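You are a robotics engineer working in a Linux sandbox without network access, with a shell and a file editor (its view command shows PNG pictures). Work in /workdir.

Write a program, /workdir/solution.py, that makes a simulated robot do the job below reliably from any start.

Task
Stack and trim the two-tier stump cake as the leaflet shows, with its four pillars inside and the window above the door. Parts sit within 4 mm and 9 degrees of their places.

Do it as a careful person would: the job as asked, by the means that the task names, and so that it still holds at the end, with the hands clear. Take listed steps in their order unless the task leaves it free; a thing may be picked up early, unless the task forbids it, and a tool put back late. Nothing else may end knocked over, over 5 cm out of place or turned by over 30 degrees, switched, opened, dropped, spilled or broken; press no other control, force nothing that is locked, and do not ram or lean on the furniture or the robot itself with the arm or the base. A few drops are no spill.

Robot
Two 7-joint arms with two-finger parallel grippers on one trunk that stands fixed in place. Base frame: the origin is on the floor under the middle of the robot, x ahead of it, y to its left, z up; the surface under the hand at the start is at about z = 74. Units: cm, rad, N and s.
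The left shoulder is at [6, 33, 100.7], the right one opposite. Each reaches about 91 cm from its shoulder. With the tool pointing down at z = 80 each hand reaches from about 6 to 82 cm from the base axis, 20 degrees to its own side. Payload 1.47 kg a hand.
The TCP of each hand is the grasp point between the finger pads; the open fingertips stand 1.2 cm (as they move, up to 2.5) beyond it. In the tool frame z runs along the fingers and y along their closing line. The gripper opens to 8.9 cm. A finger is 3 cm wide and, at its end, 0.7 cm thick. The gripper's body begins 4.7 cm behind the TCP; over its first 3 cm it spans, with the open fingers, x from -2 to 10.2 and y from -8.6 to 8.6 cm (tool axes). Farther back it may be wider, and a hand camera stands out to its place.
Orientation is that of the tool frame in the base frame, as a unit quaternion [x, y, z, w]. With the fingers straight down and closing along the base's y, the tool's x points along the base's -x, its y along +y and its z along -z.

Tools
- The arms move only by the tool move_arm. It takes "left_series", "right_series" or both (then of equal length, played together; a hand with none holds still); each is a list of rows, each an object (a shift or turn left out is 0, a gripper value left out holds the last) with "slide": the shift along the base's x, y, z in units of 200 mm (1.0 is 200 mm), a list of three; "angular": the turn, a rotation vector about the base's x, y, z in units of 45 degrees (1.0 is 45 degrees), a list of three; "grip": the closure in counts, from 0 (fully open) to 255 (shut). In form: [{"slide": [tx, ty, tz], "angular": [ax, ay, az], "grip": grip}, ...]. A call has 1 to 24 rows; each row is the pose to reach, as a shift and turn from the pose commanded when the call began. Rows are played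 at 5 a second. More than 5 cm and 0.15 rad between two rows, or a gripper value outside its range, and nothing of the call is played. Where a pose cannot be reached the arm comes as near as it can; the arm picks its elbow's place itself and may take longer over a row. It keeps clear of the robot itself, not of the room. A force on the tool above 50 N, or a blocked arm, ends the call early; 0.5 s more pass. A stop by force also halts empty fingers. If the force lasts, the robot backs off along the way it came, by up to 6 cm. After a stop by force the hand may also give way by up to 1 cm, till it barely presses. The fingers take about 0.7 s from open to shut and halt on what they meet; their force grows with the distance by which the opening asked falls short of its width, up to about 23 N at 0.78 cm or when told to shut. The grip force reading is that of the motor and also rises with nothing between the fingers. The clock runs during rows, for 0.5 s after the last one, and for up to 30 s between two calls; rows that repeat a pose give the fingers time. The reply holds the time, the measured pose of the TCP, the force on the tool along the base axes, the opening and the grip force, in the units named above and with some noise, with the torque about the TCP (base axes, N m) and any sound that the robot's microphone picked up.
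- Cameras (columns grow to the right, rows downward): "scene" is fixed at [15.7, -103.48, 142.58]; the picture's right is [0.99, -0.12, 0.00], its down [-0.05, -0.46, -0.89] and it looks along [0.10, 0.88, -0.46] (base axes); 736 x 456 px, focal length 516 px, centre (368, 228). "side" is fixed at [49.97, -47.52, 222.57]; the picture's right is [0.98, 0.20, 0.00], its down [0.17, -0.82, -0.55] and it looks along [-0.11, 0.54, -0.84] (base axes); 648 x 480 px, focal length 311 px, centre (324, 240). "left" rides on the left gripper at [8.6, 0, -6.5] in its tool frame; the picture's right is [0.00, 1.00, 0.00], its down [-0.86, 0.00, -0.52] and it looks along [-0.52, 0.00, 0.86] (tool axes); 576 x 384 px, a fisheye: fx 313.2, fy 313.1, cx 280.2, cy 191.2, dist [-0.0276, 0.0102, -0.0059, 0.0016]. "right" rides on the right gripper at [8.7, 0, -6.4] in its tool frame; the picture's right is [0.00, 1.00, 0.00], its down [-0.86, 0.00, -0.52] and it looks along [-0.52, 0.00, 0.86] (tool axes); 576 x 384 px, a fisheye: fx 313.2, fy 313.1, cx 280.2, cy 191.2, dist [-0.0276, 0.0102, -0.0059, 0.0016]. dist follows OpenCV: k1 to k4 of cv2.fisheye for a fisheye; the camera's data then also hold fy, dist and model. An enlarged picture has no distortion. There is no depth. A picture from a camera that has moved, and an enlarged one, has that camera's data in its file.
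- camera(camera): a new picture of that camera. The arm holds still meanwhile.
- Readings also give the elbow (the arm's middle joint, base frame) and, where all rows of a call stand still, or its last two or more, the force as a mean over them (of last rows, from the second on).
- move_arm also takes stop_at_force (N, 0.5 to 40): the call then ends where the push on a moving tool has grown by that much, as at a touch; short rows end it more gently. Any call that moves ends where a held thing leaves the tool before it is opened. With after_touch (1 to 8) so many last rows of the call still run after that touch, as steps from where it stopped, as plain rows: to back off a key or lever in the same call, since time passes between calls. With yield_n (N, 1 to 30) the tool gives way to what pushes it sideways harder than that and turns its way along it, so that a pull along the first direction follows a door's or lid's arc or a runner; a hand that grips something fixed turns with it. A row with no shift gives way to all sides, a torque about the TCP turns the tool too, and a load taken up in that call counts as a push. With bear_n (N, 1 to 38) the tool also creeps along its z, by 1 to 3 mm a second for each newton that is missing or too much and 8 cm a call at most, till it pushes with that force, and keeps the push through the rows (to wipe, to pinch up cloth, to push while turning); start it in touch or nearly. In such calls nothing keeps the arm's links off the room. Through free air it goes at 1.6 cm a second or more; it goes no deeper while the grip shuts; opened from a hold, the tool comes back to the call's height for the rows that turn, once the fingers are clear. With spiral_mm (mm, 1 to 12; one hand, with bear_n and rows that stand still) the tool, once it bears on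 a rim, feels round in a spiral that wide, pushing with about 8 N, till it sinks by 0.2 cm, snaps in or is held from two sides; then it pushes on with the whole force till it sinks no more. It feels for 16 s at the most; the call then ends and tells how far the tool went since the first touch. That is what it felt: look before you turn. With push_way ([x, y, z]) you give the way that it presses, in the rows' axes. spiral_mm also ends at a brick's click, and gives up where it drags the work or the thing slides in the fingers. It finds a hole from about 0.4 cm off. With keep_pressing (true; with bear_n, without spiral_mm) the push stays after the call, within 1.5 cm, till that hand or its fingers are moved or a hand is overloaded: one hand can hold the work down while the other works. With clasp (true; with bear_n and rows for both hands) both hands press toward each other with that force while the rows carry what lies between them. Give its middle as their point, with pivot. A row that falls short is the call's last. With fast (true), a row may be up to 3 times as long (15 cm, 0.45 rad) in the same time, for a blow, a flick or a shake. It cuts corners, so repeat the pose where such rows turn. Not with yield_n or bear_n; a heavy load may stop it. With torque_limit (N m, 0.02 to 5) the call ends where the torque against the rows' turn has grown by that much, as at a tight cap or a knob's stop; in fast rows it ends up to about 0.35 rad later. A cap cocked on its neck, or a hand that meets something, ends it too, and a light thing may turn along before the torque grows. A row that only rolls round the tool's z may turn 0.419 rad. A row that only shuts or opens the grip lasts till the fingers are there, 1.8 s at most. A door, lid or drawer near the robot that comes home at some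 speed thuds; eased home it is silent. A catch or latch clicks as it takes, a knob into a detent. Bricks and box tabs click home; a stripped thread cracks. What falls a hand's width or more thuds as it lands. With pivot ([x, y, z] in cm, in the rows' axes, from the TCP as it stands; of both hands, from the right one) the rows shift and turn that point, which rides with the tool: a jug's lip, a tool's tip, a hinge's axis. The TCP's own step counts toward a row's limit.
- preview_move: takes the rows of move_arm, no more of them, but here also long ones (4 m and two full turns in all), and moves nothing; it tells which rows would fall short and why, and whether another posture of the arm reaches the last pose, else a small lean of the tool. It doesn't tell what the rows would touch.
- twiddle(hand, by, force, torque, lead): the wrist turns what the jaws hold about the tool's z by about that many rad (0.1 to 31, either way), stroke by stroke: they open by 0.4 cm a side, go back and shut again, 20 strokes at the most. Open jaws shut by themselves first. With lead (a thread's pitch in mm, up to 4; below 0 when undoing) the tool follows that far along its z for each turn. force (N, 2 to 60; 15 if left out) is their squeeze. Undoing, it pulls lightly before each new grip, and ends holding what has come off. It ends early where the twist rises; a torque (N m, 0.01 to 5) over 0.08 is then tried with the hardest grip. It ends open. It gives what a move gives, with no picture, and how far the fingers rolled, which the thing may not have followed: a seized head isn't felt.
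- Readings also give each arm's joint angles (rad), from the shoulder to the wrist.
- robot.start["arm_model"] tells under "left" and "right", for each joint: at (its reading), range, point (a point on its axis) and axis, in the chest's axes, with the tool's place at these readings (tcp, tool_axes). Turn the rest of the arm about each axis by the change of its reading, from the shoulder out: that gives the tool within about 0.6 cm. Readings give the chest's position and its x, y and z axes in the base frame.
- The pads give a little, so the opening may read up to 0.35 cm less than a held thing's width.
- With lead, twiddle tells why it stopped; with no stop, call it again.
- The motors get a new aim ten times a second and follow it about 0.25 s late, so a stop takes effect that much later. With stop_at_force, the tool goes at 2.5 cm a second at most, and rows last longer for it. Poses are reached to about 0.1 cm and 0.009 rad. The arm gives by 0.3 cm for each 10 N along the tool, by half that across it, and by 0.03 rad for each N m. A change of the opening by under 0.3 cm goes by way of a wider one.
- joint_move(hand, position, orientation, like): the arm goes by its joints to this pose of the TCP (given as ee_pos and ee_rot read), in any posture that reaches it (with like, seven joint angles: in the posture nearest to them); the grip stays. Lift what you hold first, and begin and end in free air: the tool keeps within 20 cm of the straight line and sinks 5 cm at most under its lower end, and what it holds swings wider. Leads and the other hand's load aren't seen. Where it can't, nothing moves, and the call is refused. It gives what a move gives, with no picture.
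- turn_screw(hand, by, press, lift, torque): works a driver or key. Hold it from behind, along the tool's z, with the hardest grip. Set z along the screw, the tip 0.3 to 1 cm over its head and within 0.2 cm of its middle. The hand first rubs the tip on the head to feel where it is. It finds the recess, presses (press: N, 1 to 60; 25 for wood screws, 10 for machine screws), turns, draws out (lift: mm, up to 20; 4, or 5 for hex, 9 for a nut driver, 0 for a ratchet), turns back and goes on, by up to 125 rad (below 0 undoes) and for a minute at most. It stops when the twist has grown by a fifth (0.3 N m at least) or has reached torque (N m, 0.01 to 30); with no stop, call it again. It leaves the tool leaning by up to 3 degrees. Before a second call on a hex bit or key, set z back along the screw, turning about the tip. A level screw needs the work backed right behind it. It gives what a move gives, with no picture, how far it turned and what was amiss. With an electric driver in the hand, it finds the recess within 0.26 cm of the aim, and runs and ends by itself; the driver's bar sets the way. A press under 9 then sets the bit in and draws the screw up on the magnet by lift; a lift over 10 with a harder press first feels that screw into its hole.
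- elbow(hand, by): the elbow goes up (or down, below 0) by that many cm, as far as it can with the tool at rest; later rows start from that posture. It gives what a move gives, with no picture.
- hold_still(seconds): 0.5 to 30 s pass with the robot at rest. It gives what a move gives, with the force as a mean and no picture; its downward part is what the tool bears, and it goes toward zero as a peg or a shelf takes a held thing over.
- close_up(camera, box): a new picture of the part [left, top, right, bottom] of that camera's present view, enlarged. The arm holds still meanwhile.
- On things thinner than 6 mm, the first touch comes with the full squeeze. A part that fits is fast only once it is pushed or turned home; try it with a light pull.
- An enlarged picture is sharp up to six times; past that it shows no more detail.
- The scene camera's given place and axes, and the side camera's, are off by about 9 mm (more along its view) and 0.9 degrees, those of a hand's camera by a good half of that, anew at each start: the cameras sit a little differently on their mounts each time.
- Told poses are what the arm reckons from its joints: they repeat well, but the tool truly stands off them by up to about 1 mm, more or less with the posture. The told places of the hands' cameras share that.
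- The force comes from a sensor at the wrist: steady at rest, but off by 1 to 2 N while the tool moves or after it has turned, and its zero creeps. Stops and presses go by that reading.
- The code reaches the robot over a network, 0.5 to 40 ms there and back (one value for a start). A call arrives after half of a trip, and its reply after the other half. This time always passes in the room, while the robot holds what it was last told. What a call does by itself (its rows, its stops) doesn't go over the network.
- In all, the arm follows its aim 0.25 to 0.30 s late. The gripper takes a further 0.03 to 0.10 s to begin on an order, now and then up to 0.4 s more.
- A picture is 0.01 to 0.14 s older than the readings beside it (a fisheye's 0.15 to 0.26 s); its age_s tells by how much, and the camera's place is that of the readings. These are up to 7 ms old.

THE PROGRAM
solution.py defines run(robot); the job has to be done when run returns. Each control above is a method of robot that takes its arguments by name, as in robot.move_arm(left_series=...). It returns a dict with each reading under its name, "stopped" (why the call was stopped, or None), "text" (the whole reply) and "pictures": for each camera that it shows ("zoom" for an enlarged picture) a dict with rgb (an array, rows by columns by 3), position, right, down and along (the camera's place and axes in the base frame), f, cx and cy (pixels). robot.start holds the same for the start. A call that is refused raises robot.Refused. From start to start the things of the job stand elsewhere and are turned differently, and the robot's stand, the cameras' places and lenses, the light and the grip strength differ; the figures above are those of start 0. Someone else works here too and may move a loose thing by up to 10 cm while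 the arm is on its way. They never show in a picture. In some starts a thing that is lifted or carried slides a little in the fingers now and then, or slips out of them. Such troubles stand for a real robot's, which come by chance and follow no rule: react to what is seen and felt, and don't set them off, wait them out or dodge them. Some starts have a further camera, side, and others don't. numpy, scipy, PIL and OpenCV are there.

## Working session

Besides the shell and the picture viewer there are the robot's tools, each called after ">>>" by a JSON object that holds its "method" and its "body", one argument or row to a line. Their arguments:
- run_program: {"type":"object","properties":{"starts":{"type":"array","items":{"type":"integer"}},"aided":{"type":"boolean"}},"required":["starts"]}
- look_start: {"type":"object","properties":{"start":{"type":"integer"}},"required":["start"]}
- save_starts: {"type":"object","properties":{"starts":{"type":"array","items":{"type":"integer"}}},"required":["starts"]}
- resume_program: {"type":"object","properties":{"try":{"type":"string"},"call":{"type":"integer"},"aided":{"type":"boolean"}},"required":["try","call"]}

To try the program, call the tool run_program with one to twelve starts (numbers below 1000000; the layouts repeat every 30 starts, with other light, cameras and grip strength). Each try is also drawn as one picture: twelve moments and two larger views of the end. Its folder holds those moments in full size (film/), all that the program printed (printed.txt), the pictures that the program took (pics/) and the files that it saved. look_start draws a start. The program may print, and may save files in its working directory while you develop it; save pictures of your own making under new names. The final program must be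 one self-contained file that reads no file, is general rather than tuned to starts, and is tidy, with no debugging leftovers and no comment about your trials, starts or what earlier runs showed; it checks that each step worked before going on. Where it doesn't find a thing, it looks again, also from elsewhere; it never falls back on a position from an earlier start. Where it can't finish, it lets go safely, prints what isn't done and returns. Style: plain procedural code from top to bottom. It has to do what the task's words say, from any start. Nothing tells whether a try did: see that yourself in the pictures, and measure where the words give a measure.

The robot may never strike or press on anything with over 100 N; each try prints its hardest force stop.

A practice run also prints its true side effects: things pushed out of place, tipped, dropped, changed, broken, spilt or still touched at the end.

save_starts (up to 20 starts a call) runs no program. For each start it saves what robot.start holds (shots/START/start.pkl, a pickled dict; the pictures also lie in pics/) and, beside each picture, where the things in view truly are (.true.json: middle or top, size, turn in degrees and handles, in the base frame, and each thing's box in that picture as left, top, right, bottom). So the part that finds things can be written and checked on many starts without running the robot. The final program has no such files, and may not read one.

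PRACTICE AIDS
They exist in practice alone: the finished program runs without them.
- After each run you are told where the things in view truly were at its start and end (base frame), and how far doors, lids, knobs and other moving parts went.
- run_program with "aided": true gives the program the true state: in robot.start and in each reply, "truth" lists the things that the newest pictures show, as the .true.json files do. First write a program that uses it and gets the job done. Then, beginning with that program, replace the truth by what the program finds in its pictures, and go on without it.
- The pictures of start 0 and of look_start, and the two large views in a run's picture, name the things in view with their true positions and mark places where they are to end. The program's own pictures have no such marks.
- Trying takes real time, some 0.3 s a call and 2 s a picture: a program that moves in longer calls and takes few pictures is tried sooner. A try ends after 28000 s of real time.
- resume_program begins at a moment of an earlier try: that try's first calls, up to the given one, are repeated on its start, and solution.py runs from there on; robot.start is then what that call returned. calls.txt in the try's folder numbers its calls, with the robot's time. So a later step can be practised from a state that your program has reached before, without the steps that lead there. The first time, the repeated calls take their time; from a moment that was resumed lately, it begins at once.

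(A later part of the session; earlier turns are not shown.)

```bash
cd /workdir; cat dev/src/e_task.py | sed -n 420,620p
```

```text
                return True
            if holds(hand, grip):
                slide(hand, shift(*out * (depth + 1.5 - short_by(thing, goal))) @ tool_of(hand), step=0.5, guard=8)
    return False


def set_down(thing, grip, pose, base=None):
    """Lowers a held part till it rests, at a pose or else on a free spot, and lets go."""
    hand, rack = thing["held"][0], things_of("rack")[0]
    spots = ([pose] if base is None or base is rack else []) + free_spots(thing, pose)
    spot = next((spot for spot in spots if not holds(hand, grip) or travel(hand, shift(z=4) @ spot @ inv(thing["held"][1]))), None)
    if holds(hand, grip):
        line = next(feel_in(thing, grip, pose, RACK_TOP - RACK_FLOOR), None) if spot is pose and base is rack else None
        thing["base"] = None if line is None else rack
        if line is None and spot is not None and base is not rack and measure_held(thing, grip):
            line = spot @ inv(thing["held"][1])
        if line is None or slide(hand, shift(z=0.6) @ line, step=0.4, guard=3):
            slide(hand, shift(z=-30 if line is None else -2) @ tool_of(hand), step=0.2 if line is None else 0.08, guard=2.5)
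    let_go(hand, thing, grip)


def best_push(thing, points, bodies, way):
    """The (cost, length) of the push one way after which a part is gripped best and still rests safely."""
    pushes, margin = [(np.inf, 0)], min(clearance(points, bodies), 0.3) - 0.25
    for length in (3, 6, 10, 15):
        move = shift(*way * length)
        end = apply(move, points.mean(0))
        if (all_clear(between(np.eye(4), move, 1.0), points, bodies, margin) and on_table(end, 7)
                and ground_of(end[None, None] * (1, 1, 0), obstacles(thing))[0, 0, 2] > points[:, 2].min() - 3.5):
            costs = grip_costs(thing, move @ thing["pose"], grips_of(thing["kind"]), HANDS, False)
            pushes.append((min(15, *(c.min() for c in costs.values())) + 0.2 * length - 2 * clearance(apply(move, points), bodies), length))
    return min(pushes)


def push_clear(thing):
    """Pushes a part that leaves the fingers no room toward free space, with the shut fingertips. False if it can't."""
    points, fingers = apply(thing["pose"], np.vstack([skin(piece, 1.0) for piece in thing["shape"]])), hand_skin(0)
    bodies, choices, moves = split_at(obstacles(thing), points[:, 2].min())[1], [], []
    for heading in range(0, 360, 15):
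        way = turn(z=heading)[:3, 0]
        cost, length = best_push(thing, points, bodies, way)
        for spin, pitch, aside in itertools.product(range(0, 360, 90), (0, 20, -20), (0, 1, -1)) if length else ():
            tool = shift(*points.mean(0)) @ turn(z=heading) @ shift(y=aside) @ aim(spin, pitch) @ shift(z=-fingertip(0))
            tool = shift(z=points[:, 2].min() + 0.3 - apply(tool, fingers)[:, 2].min()) @ tool
            while clearance(apply(tool, fingers), placed(thing["shape"], thing["pose"]), enough=0.4) < 0.4:
                tool = shift(*way * -0.4) @ tool
            move = way * (length + 0.5)
            if all_clear(between(tool, shift(*move) @ tool) + [shift(z=HOVER / 2) @ tool], fingers, bodies, 0.2):
                choices.append((cost + abs(pitch) / 20 + abs(aside) + spin % 180 / 180, shift(z=HOVER) @ tool))
                moves.append(move)
    hand = go_to_best(HANDS, choices) if choices else None
    if hand:
        above = tool_of(hand)
        move = moves[np.argmin([cost / 100 + norm(pose - above) for cost, pose in choices])]
        set_opening(hand, 0.1)
        if slide(hand, shift(z=-HOVER) @ above, step=0.3, guard=3) or slide(hand, shift(z=0.2) @ tool_of(hand)):
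            start = tool_of(hand)
            slide(hand, shift(*move) @ start, step=0.4, guard=4)
            thing["pose"] = shift(*(tool_of(hand) - start)[:3, 3]) @ thing["pose"]
            slide(hand, shift(*move * -0.4 / norm(move)) @ tool_of(hand))
        slide(hand, shift(z=HOVER) @ tool_of(hand), step=1.5)
    return bool(hand)


def seated(thing, goal, slack):
    """Whether a part is within slack of its place ("home"), short of it ("partly") or elsewhere (None)."""
    error, middle = inv(goal) @ thing["pose"], thing["shape"][0]["middle"]
    off = apply(error, middle) - middle
    turned = norm(turn_of(error)) if thing["kind"] in ("door", "fungus", "tier") else tilt_of(error)
    if norm(off) < slack and turned < 8:
        return "home"
    return "partly" if norm(np.cross(off, WAYS[thing["kind"]][0])) < 0.6 and norm(off) < 3 and turned < 15 else None


def sits(thing, hand, goal):
    """Checks in one or two pictures how a part that was let go sits at its place."""
    points, axes = corners_of(thing["shape"], goal, 0.8), upright_axes(thing, goal)
    sigma = (0.1, 0.1, 0.3, 0.3, 0.3, 0.1) if thing["kind"] == "pillar" else (0.3, 0.3, 0.15, 4, 4, 4)
    starts = [np.r_[goal[:3, :3] @ WAYS[thing["kind"]][0] * -out, 0, 0, 0] for out in (0.7, 1.4)]
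    pics, verdict = [zoom(hand, points)], None
    while True:
        pose, support = best_fit(pics, thing["shape"], goal, sigma, neighbours(thing), axes, starts)
        if support > 0.45:
            thing["pose"] = pose
            verdict = seated(thing, goal, 0.25 if len(pics) == 1 else 0.32)
        pic = view([hand], points, pics, skip=[thing]) if len(pics) == 1 and verdict != "home" else None
        if not pic:
            return verdict
        pics.append(pic)


def carry(thing, plan, base, seat):
    """Grips a part and takes it where the plan says. True if it is then seen to sit at its seat."""
    hand, grip, spin = plan["hand"], plan["grip"], inv(base["pose"] @ seat) @ plan["target"]
    if not grasp(thing, hand, grip):
        thing["misses"] += [hand, grip["family"]]
        if thing["base"]:
            thing["base"] = thing["base"] if len(thing["misses"]) < 4 else None
            take_stock()
    elif not lift(thing):
        thing["misses"] += [hand, grip["family"]]
        let_go(hand, thing, grip)
        thing["pose"], thing["base"] = thing["from"]
    elif not plan["final"]:
        thing["moves"] += 1
        set_down(thing, grip, plan["target"])
    elif insert(thing, plan, base):
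        let_go(hand, thing, grip)
        verdict = sits(thing, hand, base["pose"] @ seat @ spin)
        thing["base"] = base if verdict else None
        return verdict == "home"
    elif holds(hand, grip):
        thing["misses"] += [hand, grip["family"]]
        set_down(thing, grip, *thing["from"])
    else:
        thing["lost"], goal = tool_of(hand)[:2, 3], base["pose"] @ seat @ spin
        let_go(hand, thing, grip)
        if norm((thing["pose"] - goal)[:3, 3]) < WAYS[thing["kind"]][1] + 3 and sits(thing, hand, goal) == "home":
            return True
        take_stock()
    return False


def in_the_way(thing):
    """Whether a part has been lost from the fingers, or lies on the cake or its board."""
    cake = things_of("cake")[0]["pose"]
    return thing["lost"] is not None or thing["pose"] is not None and norm((thing["pose"] - cake)[:2, 3]) < 13


def fit_part(kind, base, seat):
    """Puts one part of a kind at its seat on the large or the small tier, trying again as needed."""
    for _ in range(16):
        thing = min((thing for thing in things_of(kind) if not thing["done"]),
                    key=lambda thing: (thing["base"] is not base, len(thing["misses"]) - 8 * in_the_way(thing),
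                                       thing["pose"] is None, -thing["moves"]))
        if not locate(thing):
            return False
        home = seated(thing, base["pose"] @ seat, 0.25) == "home"
        stuck = not thing["base"] and sum(miss in HANDS for miss in thing["misses"]) > 2
        plan = None if home or stuck else plan_for(thing, base["pose"] @ seat)
        if home or plan and carry(thing, plan, base, seat):
            thing["done"], thing["base"], thing["lost"] = True, base, None
            return True
        if not plan:
            thing["misses"] = [None] * (len(thing["misses"]) + 1)
            if kind == "tier" or thing["base"] or not push_clear(thing):
                take_stock()
    return False


def prepare(robot):
    """Finds the cake, calibrates both hand cameras on it and surveys the table."""
    start = robot.start
    state.clear()
    state.update({"robot": robot, "readings": dict(start), "table": 74.0, "things": [], "surveys": 0, "places": {},
                  "busy": None, "arm": {hand: read_arm(start, hand) for hand in HANDS},
                  "bias": {hand: np.zeros(7) for hand in HANDS}, "mount": {hand: np.eye(4) for hand in HANDS}})
    state["first"] = {hand: read_picture(hand, start["pictures"][hand]) for hand in HANDS}
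    state["table tint"] = {hand: table_tint(pic) for hand, pic in state["first"].items()}
    cake = add_thing("cake")
    cake["pose"] = find_cake([state["first"]["right"]], 0.55)
    for move in ((-4, -10, 2), (0, 18, 0), (8, -8, 0)):
        if cake["pose"] is None and slide("right", shift(*move) @ tool_of("right"), settle=2):
            cake["pose"] = find_cake([snap("right")], 0.55)
    if cake["pose"] is None:
        return False
    room = add_thing("room", find_leaflet(list(state["first"].values()), cake))
    if not any(calibrate(cake) for _ in range(3)):
        return False
    state["table"] = room["pose"][2, 3] = cake["pose"][2, 3] - CAKE_HEIGHT
    rack = add_thing("rack", shift(z=-100))
    for kind, places in RACK_PLACES.items():
        for x, y in places:
            add_thing(kind, rack["pose"] @ shift(x, y, RACK_FLOOR), base=rack)
    for kind in ("tier", "ring", "door") + ("fungus",) * 3 + ("toadstool",) * 2:
        add_thing(kind)
    take_stock()
    return True


def run(robot):
    if not prepare(robot):
        print("Nothing is done: the large tier could not be found and measured.")
        return
    cake, tier = things_of("cake")[0], things_of("tier")[0]
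    steps = [("pillar", cake, shift(x, y, -9.0)) for x, y in PILLAR_HOLES]
    steps += [("tier", cake, TIER_SEAT), ("door", cake, DOOR_SLOT)]
    steps += [("fungus", cake, slot) for slot in FUNGUS_SLOTS]
    steps += [("toadstool", cake, shift(x, y)) for x, y in TOADSTOOL_HOLES]
    steps += [("candle", tier, shift(x, y, TIER_HEIGHT - WAYS["candle"][1])) for x, y in CANDLE_HOLES]
    while steps and fit_part(*steps[0]):
        steps.pop(0)
    for hand in HANDS:
        park(hand)
    print("Not done: " + ", ".join(kind for kind, _, _ in steps) if steps else "The cake is stacked and trimmed.")
```

```bash
cd /workdir; cat dev/src/a_base.py; cat dev/wrap.py; cat dev/step.sh dev/lg2.sh dev/resume.sh
```

```text
"""Stack and trim the two-tier stump cake.

The hand cameras are calibrated on the cake's holes. Each part is then found by its colour,
measured by fitting its outline, gripped, measured again in the fingers, felt into its hole
or slot and checked in a picture. Units are cm, N and degrees; joint angles are in rad.
A pose is a 4 x 4 matrix, a shape is a list of convex solids.
"""
import itertools
import math

import cv2
import numpy as np
from numpy.linalg import inv, norm
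from scipy import ndimage
from scipy.optimize import least_squares
from scipy.spatial import ConvexHull
from scipy.spatial.transform import Rotation

HANDS = ("right", "left")
state = {}


# ---------------------------------------------------------------- poses and solids

def shift(x=0.0, y=0.0, z=0.0):
    pose = np.eye(4)
    pose[:3, 3] = x, y, z
    return pose


def turn(x=0.0, y=0.0, z=0.0):
    """The pose that turns by a rotation vector."""
    pose = np.eye(4)
    pose[:3, :3] = cv2.Rodrigues(np.radians([x, y, z], dtype=float))[0]
    return pose


def turn_of(pose):
    return np.degrees(Rotation.from_matrix(pose[..., :3, :3]).as_rotvec())


def motion(six):
    return shift(*six[:3]) @ turn(*six[3:6])


def apply(pose, points):
    return np.asarray(points, float) @ pose[:3, :3].T + pose[:3, 3]


def tilt_of(pose):
    return math.degrees(math.acos(np.clip(pose[2, 2], -1, 1)))


def heading_of(pose):
    return math.degrees(math.atan2(pose[1, 0], pose[0, 0]))


def aim(heading, pitch=0.0, roll=0.0):
    """Fingers down, the camera looking toward heading, the fingers leaning that way by pitch."""
    return turn(z=heading) @ turn(y=-pitch) @ turn(x=roll) @ np.diag([-1.0, 1, -1, 1])


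def box(xs, ys, zs):
    return np.array(list(itertools.product(xs, ys, zs)), float)


def lathe(profile, x=0.0, y=0.0, sides=24):
    """Corners of a round body, from (radius, height) pairs."""
    angles = np.arange(sides) * 2 * math.pi / sides
    return np.array([(x + r * math.cos(a), y + r * math.sin(a), z) for r, z in profile for a in angles])


def shelf(half_width, half_depth, middle, layers):
    """Corners of an elliptic plate that is cut off at y = 0, from (height, inset) pairs."""
    cut = math.asin(-middle / half_depth)
    return np.array([((half_width - inset) * math.cos(a), middle + (half_depth - inset) * math.sin(a), z)
                     for a in np.linspace(math.pi - cut, 2 * math.pi + cut, 20) for z, inset in layers])


def arch(layers):
    """Corners of the door's round-topped plate, from (depth, inset) pairs."""
    return np.array([corner for y, inset in layers for a in np.linspace(0, math.pi, 11)
                     for corner in (((1.78 - inset) * math.cos(a), y, z)
                                    for z in (inset - 2.71, 0.69 + (1.78 - inset) * math.sin(a)))])


def solid(colour, *corners, sharp=True):
    """A convex solid. The outline of a sharp one is exact enough to be fitted to pictures."""
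    corners = np.vstack(corners)
    middle = (corners.min(0) + corners.max(0)) / 2
    return dict(colour=colour, corners=corners, sharp=sharp, middle=middle,
                size=norm(corners - middle, axis=1).max(),
                planes=np.unique(ConvexHull(corners).equations.round(5), axis=0))


def hole(x, y, z, radius):
    return solid("dark", lathe([(radius, z), (radius, z + 0.005)], x, y))


def moved(piece, change):
    return solid(piece["colour"], apply(change, piece["corners"]), sharp=piece["sharp"])


def placed(shape, pose):
    return [(pose, piece) for piece in shape]


def cast(bodies, eye, rays):
    """For each ray, the index of the first of the placed solids that it meets, and how far away."""
    first, far = np.full(len(rays), -1), np.full(len(rays), np.inf)
    for index, (pose, piece) in enumerate(bodies):
        origin = (eye - pose[:3, 3]) @ pose[:3, :3]
        to_middle = piece["middle"] - origin
        along = rays @ (pose[:3, :3] @ to_middle)
        near = np.flatnonzero(along ** 2 > to_middle @ to_middle - piece["size"] ** 2)
        if len(near):
            normals, offsets = piece["planes"][:, :3], piece["planes"][:, 3]
            slope = rays[near] @ (pose[:3, :3] @ normals.T) + 1e-12
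            meet = -(normals @ origin + offsets) / slope
            enter = np.where(slope < 0, meet, -np.inf).max(1)
            hit = (enter > 0) & (enter < far[near]) & (enter < np.where(slope > 0, meet, np.inf).min(1))
            first[near[hit]], far[near[hit]] = index, enter[hit]
    return first, far


def clearance(points, bodies, radii=0.0, enough=4.0):
    """The least distance, up to enough, between some points or balls and the placed solids."""
    least = enough
    radii = np.broadcast_to(radii, len(points))
    low, high = (points - radii[:, None]).min(0), (points + radii[:, None]).max(0)
    for pose, piece in bodies:
        middle = pose[:3, :3] @ piece["middle"] + pose[:3, 3]
        if norm(middle - np.clip(middle, low, high)) > piece["size"] + least:
            continue
        near = ((points - middle) ** 2).sum(1) < (piece["size"] + max(least, 0) + radii) ** 2
        if near.any():
            local = (points[near] - pose[:3, 3]) @ pose[:3, :3]
            outside = (local @ piece["planes"][:, :3].T + piece["planes"][:, 3]).max(1)
            least = min(least, (outside - radii[near]).min())
    return least


def skin(piece, spacing):
    """Points spread over the surface of a solid."""
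    found = [piece["corners"]]
    for a, b, c in piece["corners"][ConvexHull(piece["corners"]).simplices]:
        n = math.ceil(2 * max(norm(a - b), norm(b - c), norm(c - a)) / spacing)
        found.append([a + (b - a) * i / n + (c - a) * j / n for i in range(n + 1) for j in range(n + 1 - i)])
    found = np.vstack(found)
    first = np.unique(np.floor(found / spacing), axis=0, return_index=True)[1]
    return found[np.union1d(first, np.arange(len(piece["corners"])))]


# ---------------------------------------------------------------- shapes of the things

CAKE_HEIGHT = 10.2
PILLAR_HOLES = [(-2.103, 4.208), (2.103, 4.208), (-2.103, 0.0), (2.103, 0.0)]
TOADSTOOL_HOLES = [(-5.205, -5.413), (5.011, -5.611)]
CAKE_HOLES = [(x, y, 0) for x, y in PILLAR_HOLES + TOADSTOOL_HOLES]
CANDLE_HOLES = [(0.0, -1.4), (-2.4, 0.4), (2.4, 0.4)]
DOOR_SLOT = shift(0, -9.3, -6.2)
FUNGUS_SLOTS = [turn(z=angle) @ shift(0, -radius, height)
                for angle, radius, height in ((68.0, 9.35, -6.06), (45.5, 9.3, -3.33), (-45.5, 9.22, -3.87))]
TIER_SEAT = shift(0, 2.104, 0.15)
TIER_HEIGHT = 6.3
RACK_PLACES = {"pillar": [(x, 2.8) for x in (-7.8, -2.6, 2.6, 7.8)], "candle": [(x, -2.8) for x in (-3.0, 1.0, 5.0)]}
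RACK_FLOOR, RACK_TOP = 0.5, 2.8

TAB = [solid("plain", box((-0.78, 0.78), (0, 2.32), zs), box((-0.48, 0.48), (2.78,), zs), sharp=sharp)
       for zs, sharp in (((0.21, 0.23), True), ((-0.21, 0.21), False), ((-0.23, -0.21), True))]
SHAPES = {
    "cake": [solid("plain", lathe([(9.35, -9), (9.35, 0)], sides=40), sharp=False),
             solid("plain", lathe([(13, -CAKE_HEIGHT), (13, -9)], sides=48), sharp=False)]
    + [hole(x, y, 0, 1.09) for x, y in PILLAR_HOLES] + [hole(x, y, 0, 0.46) for x, y in TOADSTOOL_HOLES],
    "tier": [solid("white", lathe([(6, 0.28), (6, 0.3)], sides=64)),
             solid("plain", lathe([(6, 0), (6, 0.28)], sides=32), sharp=False),
             solid("plain", lathe([(4.47, 0.3), (4.47, TIER_HEIGHT)], sides=32), sharp=False)]
    + [hole(x, y, TIER_HEIGHT, 0.625) for x, y in CANDLE_HOLES],
    "pillar": [solid("white", lathe([(0.8, 0), (0.9, 0.1), (0.9, 9.05), (0.8, 9.15)])),
               hole(0, 0, 9.15, 0.68), hole(0, 0, -0.005, 0.68)],
    "candle": [solid("yellow", lathe([(0.33, 0), (0.45, 0.3), (0.45, 7.0), (0.25, 7.5)], sides=16)),
               solid("plain", lathe([(0.07, 7.5), (0.07, 8.25)], sides=6))],
    "door": [solid("teal", arch(((0, 0.06), (-0.06, 0), (-0.94, 0), (-1, 0.06)))),
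             solid("plain", box((-1.95, 1.95), (-2.72, -1.06), (-2.7, -2.07)))] + TAB,
    "fungus": [solid("orange", shelf(1.9, 1.43, -1.01, ((0.61, 0), (0.74, 0)))),
               solid("rust", shelf(1.06, 0.8, -0.56, ((0.74, 0), (0.88, 0)))),
               solid("plain", shelf(2.38, 1.79, -1.27, ((-0.55, 0.05), (-0.5, 0), (0.48, 0), (0.61, 0.13))))] + TAB,
    "toadstool": [solid("red", lathe([(1.38, 2.19), (1.61, 2.44), (1.58, 2.89), (1.39, 3.39), (0.89, 3.79), (0.1, 3.93)])),
                  solid("white", lathe([(0.81, 0), (0.86, 0.5), (0.62, 2.19)], sides=16)),
                  solid("plain", lathe([(0.06, -2.13), (0.28, -1.71), (0.28, 0)], sides=12))],
    "rack": [solid("plain", box((-11.5, 11.5), (-5, 5), (0, RACK_TOP)))],
    "ring": [solid("plain", lathe([(4.3, 0), (4.3, 4)]), sharp=False)],
    "room": [solid("table", box((-60, 20), (-150, 150), (-5, 0))),
             solid("wall", box((19.5, 25), (-150, 150), (0, 100))),
             solid("wall", box((0, 20), (-21.5, 21.5), (0,)), box((18.3, 20), (-21.5, 21.5), (27,)))],
}
SHAPES["upturned"] = [solid("wafer", TAB[2]["corners"] - (0, 0, 0.01))] + SHAPES["fungus"][:-1]

FULL_OPEN = 8.88
FINGER = [solid("hand", box((-1.55, 1.55), (0, 0.85), (0,)), box((-1.55, 1.55), (0, 1.55), (-1.6, -4.1))),
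          solid("hand", box((-1.45, 1.45), (0, 1.9), (-4.1,)), box((-1.45, 1.45), (0, 4.4), (-8.3, -9.5)))]
PALM = [solid("hand", box((-2.3, 2.3), (-5, 5), (-4.7,)), box((-3.8, 3.8), (-5.2, 5.2), (-9, -16))),
        solid("hand", box((7.2, 11), (-1.6, 1.6), (-10, -6.3)), box((3, 8), (-1.6, 1.6), (-13,))),
        solid("hand", box((-5.8, -3), (-1.7, 1.7), (-12.2, -7.8)))]
FINGER_SKIN = np.vstack([skin(FINGER[0], 0.6), skin(FINGER[1], 1.3)])
PALM_SKIN = np.vstack([skin(piece, 1.6) for piece in PALM])
LENS = np.array([[0, -0.8562, -0.5167, 8.65], [1, 0, 0, 0], [0, -0.5167, 0.8562, -6.45], [0, 0, 0, 1]])


def fingertip(opening):
    """How far the fingertips stand beyond the TCP: they swing on links."""
    return math.sqrt(5.5 ** 2 - (3.5465 - (FULL_OPEN - opening) / 2) ** 2) - 3.004


def finger_poses(opening):
    return [turn(z=side) @ shift(0, opening / 2, fingertip(opening)) for side in (0, 180)]


def hand_skin(opening):
    return np.vstack([PALM_SKIN] + [apply(pose, FINGER_SKIN) for pose in finger_poses(opening)])


# ================================================================ DEV ONLY
import pickle as _pk, time as _tm, os as _os, traceback as _tb, functools as _ft, sys as _sys
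_L=dict(n=0,calls=[],lines=[],depth=0,t0=_tm.time(),truth={},ims=0,treal=0.0)
_OUT=_os.environ.get('DEVOUT','.')
def _log(*a):
    _L['lines'].append('%4d %5.0f '%(_L['n'],state.get('readings',{}).get('time_s',0))+' '*_L['depth']+' '.join(str(x) for x in a))
def _r(v,n=2): return np.round(np.asarray(v,float),n).tolist()
def _ps(T): return None if T is None else '%s h%.1f t%.1f'%(_r(T[:3,3]),math.degrees(math.atan2(T[1,0],T[0,0])),tilt_of(T))
def _six(D): return _r(D[:3,3])+_r(turn_of(D),1)
_call0=call
def call(control,**kw):
    t=_tm.time(); _L['n']+=1
    try: r=_call0(control,**kw)
    except Exception as e:
        _L['calls'].append((control,kw,('refused',str(e)))); _log('REFUSED',control,str(e)[:200]); raise
    _L['treal']+=_tm.time()-t
    _L['calls'].append((control,kw,{k:(v if k!='pictures' else {a:{c:d for c,d in b.items() if c!='rgb'} for a,b in v.items()}) for k,v in r.items()}))
    if r['stopped']:
        h='left' if 'left_series' in kw or kw.get('hand')=='left' else 'right'
        _log('stop',str(r['stopped'])[:90] if 'changed by as much' not in r['stopped'] else 'touch',kw.get('stop_at_force'),_r(tool_of(h)[:3,3]),'F',r.get(h+'_wrist_force'))
    for l in r['text'].split('\n'):
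        if 'sound' in l.lower() or 'thud' in l or 'heard' in l: _log('SOUND',l[:150])
    return r
_L['fits']=[]; _L['pics']=[]
def _slim(p): return {k:v for k,v in p.items() if k!='rgb' and isinstance(k,str) and k not in COLOURS}
def _kind(shape): return next((k for k,v in SHAPES.items() if v is shape),shape)
_rp0=read_picture
def read_picture(*a):
    p=_rp0(*a); p['n']=_L['n']; _L['pics'].append(_slim(p)); return p
_fit0=fit
def fit(pics,shape,pose,sigma,others=(),reach=0.6,axes=None):
    P,q=_fit0(pics,shape,pose,sigma,others,reach,axes)
    who=_sys._getframe(1).f_code.co_name
    if who=='best_fit': who=_sys._getframe(2).f_code.co_name+'+'
    if who!='recognise' and not any(f['n']==_L['n'] and f['who']==who for f in _L['fits'][-1:]):
        _L['fits'].append(dict(n=_L['n'],who=who,pics=[_slim(p) for p in pics],kind=_kind(shape),pose=pose,sigma=sigma,others=list(others),reach=reach,axes=axes,out=P,q=q,tint=state['table tint']))
    if who not in('recognise',):
        A=pose if axes is None else axes
        _log('fit',who,_six(inv(A)@P@inv(pose)@A),'sup %.2f'%q)
        _save(pics[-1],shape,P,others,who)
    return P,q
def _save(pic,shape,P,others,who):
    im=np.ascontiguousarray(pic['rgb'][...,::-1].clip(0,255).astype(np.uint8))
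    e=find_edges(pic,shape,P,list(others),0.12)
    if e:
        w=apply(P,e['points'])
        for u,r,k in zip(project(pic,w),misfit(e,w),e['worth']):
            cv2.circle(im,tuple(np.round(u*4).astype(int)),6 if pic['dist'] is None else 2,(0,255,0) if abs(r)<.07 and k>.12 else (255,0,255),-1,cv2.LINE_AA,2)
    cv2.imwrite(_OUT+'/f%04d_%s.jpg'%(_L['n'],who),im,[1,85])
def _trace(name,show=None,pre=None):
    f=globals()[name]
    def g(*a,**k):
        if pre: _log(name,pre(*a,**k))
        _L['depth']+=1
        try: r=f(*a,**k)
        finally: _L['depth']-=1
        s=show(r,*a,**k) if show else r
        if s is not None: _log(name,'->',s)
        return r
    globals()[name]=g
def _rec(r,thing,look,pics,mid):
    _save(pics[-1],thing['shape'],r[0],[],'rec%d'%_L['ims']); _L['ims']+=1
    return '%s %s %.2f n%d'%(look,_ps(r[0]),r[1],len(pics))
_trace('recognise',_rec)
_ls0=least_squares
def least_squares(*a):
    o=_ls0(*a); _log('cost %.0f'%o.cost); return o
_trace('calibrate',lambda r,c:'%s %s '%(r,_ps(c['pose']))+' '.join('%s %s'%(_six(state['mount'][h]),_r(state['bias'][h])) for h in HANDS))
_trace('find_tier',lambda r,k,p,*a,**kw:'%s %s %.2f'%(k,_ps(r[0]),r[1]) if _L['depth']!=1 or state['surveys'] else None)
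_trace('find_rack',lambda r,*a:str(_ps(r)))
_trace('find_leaflet',lambda r,*a:_ps(r))
_trace('find_ring',lambda r,*a:str(_ps(r)))
_trace('find_boards',lambda r,*a:[(_ps(p),_r(s[0]['corners'][-1,:2]*2,1)) for p,s in r])
_trace('free_move',lambda r,h,g:None if r else 'FAILED %s to %s from %s'%(h,_ps(g),_ps(tool_of(h))))
_trace('go_to_best',lambda r,*a:None if r else 'FAILED')
_trace('plan_for',lambda r,t,g:'NONE' if r is None else '%s fam%d c%.1f final %s w%.1f pick %s put %s'%(r['hand'],r['grip']['family'],r['cost'],r['final'],r['grip']['opening'],_ps(t['pose']@r['grip']['tool']),_ps(r['target']@r['grip']['tool'])))
_MID={'door':('door',(0,0,-.1)),'fungus':('fungus',(0,-.125,.15)),'toadstool':('toadstool',(0,0,.92)),'pillar':('pillar',(0,0,4.575)),'tier':('small',(0,0,2.65)),'candle':('candle',(0,0,3.75)),'cake':('large',(0,0,-5.1))}
def _err(kind,P):
    T=next((c[2]['truth'] for c in _L['calls'][::-1] if c[0] in('camera','close_up') and 'truth' in c[2]),None)
    if T is None or P is None: return ''
    T=[t for t in (T['things'] if isinstance(T,dict) else T) if _MID[kind][0] in t['name'] and 'board' not in t['name']]
    if not T: return 'unseen'
    c=apply(P,_MID[kind][1]); t=min(T,key=lambda t:norm(c-t['centre']))
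    return 'ERR %s yaw %.0f/%.0f tilt %.0f/%.0f'%(_r(c-t['centre']),math.degrees(math.atan2(P[1,0],P[0,0])),t['yaw'],tilt_of(P),t['tilt'])
_trace('grasp',lambda r,t,h,g:'%s open %.2f gf %.1f at %s %s'%(r,opening_of(h),state['readings'][h+'_grip_force'],_ps(t['pose']),_err(t['kind'],t['pose'])))
_trace('measure_held',lambda r,t,g:'%s %s'%(r,_err(t['kind'],tool_of(t['held'][0])@t['held'][1])))
_trace('measure_base',lambda r,b,*a:'%s %s'%(r,_err(b['kind'],b['pose'])))
_trace('sits',lambda r,t,h,g:'%s %s %s'%(r if r=='home' else 'FALSE '+str(r),_six(inv(g)@t['pose']),_err(t['kind'],t['pose'])))
_fi0=feel_in
def feel_in(t,g,goal,d):
    for line in _fi0(t,g,goal,d):
        _log('feel_in -> in at %s'%_six(inv(goal)@tool_of(t['held'][0])@t['held'][1])); yield line
    _log('feel_in -> FAILED')
_trace('push_home',lambda r,t,g,goal,*a:'%s end %s'%(r,_six(inv(goal)@tool_of(t['held'][0])@t['held'][1])))
for _n in('inspect','locate','insert','measure_anew','lift','glide','swing'): _trace(_n,lambda r,*a,**k:None if r else 'FALSE')
_trace('push_clear',lambda r,t:_ps(t['pose']),lambda t:_ps(t['pose']))
_trace('take_stock',lambda r:None,lambda:'')
_trace('set_down',lambda r,*a:None,lambda t,g,p,*a:_ps(p))
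_trace('fit_part',lambda r,*a:None if r else 'FAILED',lambda k,b,s:'=== '+k)
_L.update(step=0,skip=0,resume=None)
_fp0=fit_part
def fit_part(*a):
    _L['step']+=1
    if _L['step']<=_L['skip']: return True
    _pk.dump((_L['step'],_L['n'],dict({k:v for k,v in state.items() if k not in('robot','survey','readings')},readings={k:v for k,v in state['readings'].items() if k!='pictures'},first={h:dict(_slim(p),rgb=p['rgb'].astype(np.uint8)) for h,p in state['first'].items()})),open(_OUT+'/state_%04d.pkl'%_L['n'],'wb'))
    return _fp0(*a)
_prep0=prepare
def prepare(robot):
    if not _L['resume']: return _prep0(robot)
    step,_L['n0'],s=_pk.load(open(_L['resume'],'rb')); _L['skip']=step-1
    s.setdefault('bias',{h:np.zeros(7) for h in HANDS}); state.update(s); state['robot']=robot; state['readings'].update(robot.start)
    for t in state['things']:
        if t['kind'] in SHAPES: t['shape']=SHAPES[t['kind']]
        t.setdefault('moves',0); t.setdefault('rough',False); t.setdefault('lost',None)
    return True
_run0=run
def run(robot):
    try: _run0(robot)
    except BaseException: _log(_tb.format_exc()); print(_tb.format_exc()[-700:])
    open(_OUT+'/log.txt','w').write('\n'.join(_L['lines'])+'\n')
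    _pk.dump((_L['calls'],robot.start),open(_OUT+'/calls.pkl','wb'))
    _pk.dump(_L['fits'],open(_OUT+'/fits.pkl','wb'))
    _pk.dump(dict(pics=[_slim(p) for p in _L['pics']],tint=state['table tint'],mount=state['mount'],bias=state['bias'],table=state['table']),open(_OUT+'/pics.pkl','wb'))
    bad=[l[11:].strip()[:60] for l in _L['lines'] if any(w in l for w in('FAIL','FALSE','REFUSED','NONE','False','SOUND'))]
    print('calls',_L['n'],'sim %.0f real %.0f robot %.0f'%(state['readings']['time_s'],_tm.time()-_L['t0'],_L['treal']),'flags',len(bad),bad[:4])
#!/bin/bash
# step.sh RUN : the log of the steps that had trouble
python3 - "$@" <<'PY'
import sys,re
L=open('/workdir/runs/%s/log.txt'%sys.argv[1]).read().split('\n'); S=[[]]
for l in L:
    if 'fit_part ===' in l: S.append([])
    S[-1].append(l)
for s in S[1:]:
    if any(re.search(sys.argv[2] if len(sys.argv)>2 else 'FAILED|FALSE|-> False|NONE',l) for l in s):
        for l in s:
            if re.search('fit |find_|measure_base -> True|REFUSED|glide|swing',l) or ('recognise' in l and not l.endswith(('n2','n3'))): continue
            print(re.sub(r'\s+',' ',l).replace(',','').replace('stop touch','T').replace('measure_held ->','mh')[:135])
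PY
#!/bin/bash
./lg.sh "$@" | grep -v "measure_base ->\|measure_held -> True\|insert -> FALSE\|glide -> FALSE\|find_rack\|stop touch\|feel_in -> in\|push_home -> True\|recognise.* n[134]$\|calibrate\|cost \|find_leaflet\|fit hole" | grep -v "REFUSED joint\|swing ->\|REFUSED move_arm row 1\|sits -> home\|grasp -> True\|SOUND heard: thud$" | sed "s#final True ##; s#final False#RELAY#; s# put .*##" | cut -c1-120
#!/bin/bash
# resume.sh STATEFILE [extra.py]
cd /workdir/dev
cat src/*.py wrap.py > ../solution.py; echo "_L['resume']='$(realpath $1)'" >> ../solution.py; [ -n "$2" ] && cat $2 >> ../solution.py
python3 -m py_compile ../solution.py && wc -l ../solution.py
```

```bash
cd /workdir/dev; ./step.sh 022_start79 | head -150
```

```text
 205 329 fit_part === door
 216 343 recognise -> door [43.04 10.14 76.63] h3.8 t0.2 0.87 n2
 216 343 plan_for -> right fam0 c2.7 final True w5.0 pick [43.19 7.94 77.5] h-86.2 t164.9 put [50.35 5.31 78.89] h-177.4 t165.0
 229 366 grasp -> True open 3.36 gf 17.2 at [43.01 10.27 76.66] h3.6 t0.2 ERR [-0.09 0.17 -0.04] yaw 4/4 tilt 0/0
 238 386 mh True ERR [0.34 0.14 -0.19] yaw -87/-88 tilt 17/4
 240 390 T 2.5 [46.88 5.02 79.16] F [-0.3 0.0 0.2]
 242 392 mh True ERR [-0.02 0.11 -0.09] yaw -87/-88 tilt 14/7
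 245 396 T 2.5 [46.75 5.07 78.83] F [-0.3 0.4 0.4]
 247 397 mh True ERR [-0.01 0.2 -0.1] yaw -88/-88 tilt 0/21
 248 398 T 4 [46.28 5.04 78.66] F [0.2 0.2 0.0]
 249 400 T 2.5 [46.62 4.99 78.76] F [-0.2 -0.3 0.6]
 251 401 mh True ERR [-0.0 0.1 -0.04] yaw -88/-88 tilt 1/20
 253 405 T 2.5 [47.05 5.04 78.95] F [0.3 0.1 0.2]
 255 406 mh True ERR [-0.07 0.12 -0.07] yaw -88/-88 tilt 0/21
 256 408 T 4 [46.37 5.03 78.68] F [-0.4 -0.4 0.2]
 257 409 T 2.5 [46.57 5.0 78.75] F [-0.1 -0.3 0.7]
 259 410 mh True ERR [-0.0 0.12 -0.05] yaw -87/-87 tilt 0/20
 260 412 T 4 [46.23 4.89 78.64] F [0.1 0.0 0.8]
 261 413 T 2.5 [46.25 4.89 78.64] F [0.1 -0.1 -0.2]
 263 414 mh True ERR [-0.03 0.15 -0.09] yaw -87/-87 tilt 0/21
 266 418 T 2.5 [46.53 5.19 78.75] F [-0.2 0.0 0.4]
 268 419 mh True ERR [-0.01 0.15 -0.07] yaw -88/-87 tilt 0/21
 270 422 T 2.5 [46.84 4.81 78.86] F [-0.1 -0.2 0.2]
 272 424 mh True ERR [-0.0 0.06 -0.08] yaw -87/-87 tilt 0/21
 274 426 T 2.5 [46.8 5.23 78.85] F [0.0 -0.1 0.0]
 276 428 mh True ERR [0.02 0.08 -0.11] yaw -87/-87 tilt 0/21
 278 430 T 2.5 [46.42 4.79 78.67] F [-0.2 1.2 2.7]
 280 431 mh True ERR [-0.04 0.11 -0.1] yaw -88/-87 tilt 0/20
 282 434 T 4 [46.22 5.24 78.58] F [0.0 0.0 0.7]
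 283 434 T 2.5 [46.21 5.25 78.57] F [0.2 0.1 0.1]
 285 436 mh True ERR [0.0 0.17 -0.07] yaw -87/-87 tilt 0/21
 288 441 T 2.5 [47.25 5.07 79.03] F [-0.4 0.2 0.1]
 290 443 mh True ERR [0.01 0.16 -0.05] yaw -87/-87 tilt 0/20
 291 444 T 4 [46.37 4.96 78.68] F [0.0 0.0 -0.2]
 292 445 T 2.5 [46.47 4.96 78.71] F [-0.1 -0.1 0.7]
 294 447 mh True ERR [-0.06 0.13 -0.05] yaw -87/-87 tilt 0/21
 297 451 T 2.5 [47.28 5.02 79.07] F [0.0 0.1 -0.4]
 298 453 feel_in -> FAILED
 306 464 mh True ERR [-0.01 0.12 -0.12] yaw -87/-87 tilt 0/21
 309 467 T 2.5 [46.6 4.94 78.73] F [-0.1 0.0 0.7]
 311 468 mh True ERR [-0.05 0.17 -0.08] yaw -87/-86 tilt 0/21
 313 472 T 2.5 [46.84 4.98 78.83] F [-0.3 0.1 0.2]
 315 473 mh True ERR [0.01 0.13 -0.02] yaw -88/-87 tilt 0/21
 316 474 T 4 [46.45 4.92 78.69] F [-0.2 0.0 0.2]
 317 476 T 2.5 [46.44 4.93 78.68] F [-0.3 -0.4 0.4]
 319 477 mh True ERR [-0.04 0.1 -0.11] yaw -87/-86 tilt 0/21
 321 481 T 2.5 [46.97 5.0 78.9] F [0.2 -0.3 0.3]
 323 482 mh True ERR [0.04 0.13 -0.07] yaw -88/-87 tilt 0/21
 324 483 T 4 [46.27 4.92 78.61] F [-0.2 0.0 0.2]
 325 485 T 2.5 [46.38 4.95 78.67] F [0.1 0.1 0.2]
 327 486 mh True ERR [0.02 0.12 -0.05] yaw -88/-87 tilt 0/21
 330 489 T 2.5 [46.6 4.74 78.75] F [0.3 0.0 0.8]
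 332 491 mh True ERR [-0.0 0.15 -0.12] yaw -88/-87 tilt 0/21
 334 493 T 2.5 [46.43 5.1 78.67] F [-0.4 0.5 0.3]
 336 494 mh True ERR [-0.06 0.15 -0.07] yaw -87/-86 tilt 0/21
 339 498 T 2.5 [46.89 4.72 78.85] F [-0.4 0.1 0.3]
 341 500 mh True ERR [0.01 0.13 -0.08] yaw -87/-86 tilt 0/21
 343 502 T 2.5 [46.73 5.16 78.78] F [-0.4 0.5 -0.1]
 345 504 mh True ERR [0.04 0.11 -0.07] yaw -88/-87 tilt 0/21
 347 506 T 2.5 [46.39 4.89 78.62] F [-0.1 1.1 2.5]
 349 508 mh True ERR [-0.03 0.14 -0.05] yaw -87/-86 tilt 0/22
 351 510 T 4 [46.39 5.16 78.62] F [0.0 -0.1 1.7]
 352 511 T 2.5 [46.3 5.18 78.6] F [-0.2 0.0 1.1]
 354 512 mh True ERR [-0.03 0.12 -0.08] yaw -88/-87 tilt 0/21
 357 517 T 2.5 [47.0 5.01 78.9] F [0.3 0.2 0.1]
 359 518 mh True ERR [-0.06 0.14 -0.06] yaw -88/-87 tilt 0/21
 360 520 T 4 [46.29 4.97 78.61] F [-0.6 -0.1 0.7]
 361 521 T 2.5 [46.44 4.94 78.66] F [0.1 0.3 0.2]
 363 522 mh True ERR [0.02 0.14 -0.08] yaw -87/-86 tilt 0/21
 366 527 T 2.5 [47.25 4.96 79.04] F [-0.4 0.4 -0.3]
 367 529 feel_in -> FAILED
 368 530 insert -> FALSE
 368 530 set_down [43.01 10.27 76.66] h3.6 t0.2
 373 545 mh True ERR [-0.08 0.05 -0.12] yaw 3/4 tilt 2/22
 374 547 T 3 [43.32 7.27 78.45] F [-0.7 -0.1 0.3]
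 387 565 recognise -> door [42.94 13.13 76.05] h4.4 t43.8 0.94 n2
 387 565 plan_for -> left fam2 c3.9 final True w5.0 pick [42.99 12.22 78.04] h-85.9 t146.2 put [50.52 5.3 78.84] h-177.3 t170.0
 396 583 grasp -> True open 3.36 gf 17.8 at [42.89 13.15 76.06] h4.0 t43.7 ERR [-0.01 0.08 0.08] yaw 4/4 tilt 44/43
 405 598 mh True ERR [-0.04 0.14 0.12] yaw -87/-87 tilt 0/1
 407 600 T 4 [47.07 5.21 78.78] F [-0.3 0.2 -0.2]
 408 602 T 2.5 [47.04 5.19 78.79] F [-1.2 -0.1 -0.6]
 410 603 mh True ERR [0.01 0.08 0.14] yaw -87/-87 tilt 0/1
 413 608 T 2.5 [48.22 5.19 78.95] F [0.3 -0.5 -3.3]
 415 610 mh True ERR [-0.02 0.13 0.13] yaw -88/-87 tilt 0/1
 416 611 T 4 [47.38 5.19 78.83] F [0.1 -0.1 0.0]
 417 614 T 2.5 [47.98 5.18 78.83] F [0.1 0.0 0.2]
 419 615 mh True ERR [-0.05 0.14 0.1] yaw -87/-87 tilt 0/1
 421 619 T 2.5 [47.99 5.21 79.07] F [-0.4 0.2 -0.3]
 423 620 mh True ERR [-0.0 0.11 0.16] yaw -87/-87 tilt 1/1
 424 622 T 4 [47.42 5.2 78.81] F [0.0 -0.2 0.1]
 425 623 T 2.5 [47.76 5.14 78.83] F [0.1 0.2 0.4]
 427 624 mh True ERR [-0.03 0.15 0.12] yaw -87/-87 tilt 0/1
 429 629 T 2.5 [48.34 5.02 78.84] F [-0.2 0.0 0.1]
 431 631 mh True ERR [-0.1 0.09 0.12] yaw -87/-87 tilt 0/1
 433 635 T 2.5 [48.36 5.39 78.83] F [0.1 -0.9 -0.2]
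 435 637 mh True ERR [-0.03 0.07 0.12] yaw -87/-87 tilt 0/1
 437 640 T 2.5 [47.8 5.03 79.05] F [0.2 0.0 0.2]
 439 641 mh True ERR [-0.01 0.11 0.09] yaw -87/-88 tilt 3/5
 441 646 T 2.5 [48.55 5.46 79.2] F [0.4 -0.4 -2.2]
 443 647 mh True ERR [-0.06 0.1 0.12] yaw -87/-88 tilt 0/1
 444 649 T 4 [47.73 4.98 79.13] F [0.1 0.0 0.1]
 445 651 T 2.5 [48.28 5.02 79.16] F [0.2 -0.1 0.1]
 447 653 mh True ERR [-0.07 0.12 0.1] yaw -87/-88 tilt 0/1
 449 655 T 2.5 [47.77 5.39 79.12] F [-0.4 -0.3 2.6]
 451 656 mh True ERR [-0.01 0.09 0.1] yaw -87/-88 tilt 0/2
 453 660 T 2.5 [48.31 5.17 79.38] F [-0.8 0.0 -0.1]
 455 662 mh True ERR [0.03 0.12 0.15] yaw -87/-88 tilt 0/1
 456 663 T 4 [47.68 5.19 79.12] F [-0.2 0.1 -0.1]
 457 664 T 2.5 [47.77 5.14 79.12] F [0.1 0.1 0.2]
 459 666 mh True ERR [-0.07 0.14 0.13] yaw -87/-88 tilt 0/1
 461 670 T 2.5 [48.29 5.21 79.62] F [-0.6 0.1 -0.3]
 462 671 feel_in -> FAILED
 470 683 mh True ERR [-0.06 0.05 0.14] yaw -87/-88 tilt 0/1
 473 688 feel_in -> in at [-0.06 -2.32 -0.03 -0.1 0.0 0.1]
 475 692 T 3 [50.98 5.36 79.17] F [-1.0 -0.2 -0.8]
 475 692 push_home -> True end [-0.01 -0.03 -0.03 -0.1 0.0 -0.1]
 478 695 sits -> home [-0.03 -0.13 0.08 0.3 0.1 -0.2] ERR [-0.11 0.15 0.25] yaw -88/-88 tilt 0/0
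 547 820 fit_part === fungus
 553 829 recognise -> fungus [46.02 -26.29 74.72] h-101.7 t5.1 0.91 n2
 553 829 plan_for -> left fam80 c4.7 final True w6.0 pick [44.01 -25.93 76.75] h168.0 t171.0 put [53.72 13.38 82.6] h137.2 t176.0
 567 852 grasp -> True open 4.47 gf 12.4 at [46.27 -26.29 74.74] h-102.2 t5.4 ERR [0.24 0.14 -0.22] yaw -102/-102 tilt 5/6
 577 874 mh True ERR [0.04 0.02 -0.05] yaw -133/-132 tilt 0/1
 580 880 feel_in -> in at [0.01 -2.15 -0.02 -0.0 0.2 -0.1]
 582 884 T 3 [53.69 13.47 82.5] F [0.6 -0.1 -1.1]
 582 884 push_home -> True end [0.02 -0.14 -0.02 0.2 -0.2 0.0]
 588 890 sits -> FALSE partly [-0.0 -0.34 -0.12 2.8 -0.0 0.5] ERR [-0.0 0.17 0.02] yaw -132/-132 tilt 3/3
 588 890 plan_for -> left fam0 c4.1 final True w6.0 pick [53.45 13.7 82.18] h137.6 t173.2 put [53.78 13.41 82.4] h137.1 t176.0
 596 903 grasp -> True open 4.47 gf 12.9 at [54.89 12.39 80.29] h-132.4 t3.3 ERR [-0.01 0.18 0.03] yaw -132/-132 tilt 3/3
 606 917 mh True ERR [-0.06 0.12 0.13] yaw -133/-133 tilt 0/0
 609 922 feel_in -> in at [-0.02 -2.17 0.05 0.1 0.0 0.1]
 611 927 T 3 [53.72 13.44 82.4] F [-0.3 0.3 -0.3]
 611 927 push_home -> True end [0.0 -0.03 0.01 0.1 0.0 0.1]
 614 930 sits -> home [-0.01 -0.06 -0.07 2.5 -0.2 0.3] ERR [0.02 0.1 0.09] yaw -133/-132 tilt 3/3
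 728 1111 fit_part === candle
 728 1111 plan_for -> left fam0 c2.7 final True w2.1 pick [68.82 30.41 81.99] h-56.1 t180.0 put [64.62 3.65 96.29] h-41.3 t179.8
 736 1123 grasp -> True open 0.87 gf 16.5 at [68.83 30.22 74.51] h-86.1 t0.6 ERR [-0.07 0.06 0.06] yaw -86/-86 tilt 1/0
 741 1131 free_move -> FAILED left to [64.6 3.63 100.06] h-41.2 t179.8 from [60.36 11.14 109.25] h-59.7 t165.0
 743 1132 free_move -> FAILED left to [64.59 3.66 100.05] h-41.2 t179.8 from [60.35 11.03 109.28] h-60.2 t165.1
 743 1132 insert -> FALSE
 743 1132 set_down [68.83 30.22 74.51] h-86.1 t0.6
 746 1138 mh True ERR [0.03 0.08 0.03] yaw -86/-87 tilt 0/0
 749 1143 feel_in -> in at [0.01 -0.02 1.67 -0.1 0.2 0.1]
 751 1147 T 2.5 [68.85 30.27 81.99] F [0.1 0.1 0.2]
 753 1150 plan_for -> left fam24 c5.4 final True w2.1 pick [68.87 29.75 81.96] h-86.4 t168.4 put [64.32 4.09 96.21] h123.6 t168.0
 760 1161 grasp -> True open 0.87 gf 16.5 at [68.78 30.16 74.53] h-86.4 t0.6 ERR [-0.1 -0.0 0.08] yaw -86/-88 tilt 1/0
 770 1183 mh True ERR [0.04 0.2 0.02] yaw 124/123 tilt 0/1
 773 1189 feel_in -> in at [0.04 -0.0 1.44 -0.1 -0.2 0.0]
 775 1193 T 3 [64.33 4.1 95.99] F [-0.2 -0.1 1.3]
 775 1193 push_home -> True end [-0.09 -0.03 -0.16 0.2 0.2 0.1]
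 778 1196 sits -> home [0.06 -0.02 0.02 -0.2 -0.3 -0.3] ERR [-0.06 0.29 0.15] yaw 123/123 tilt 0/0
```

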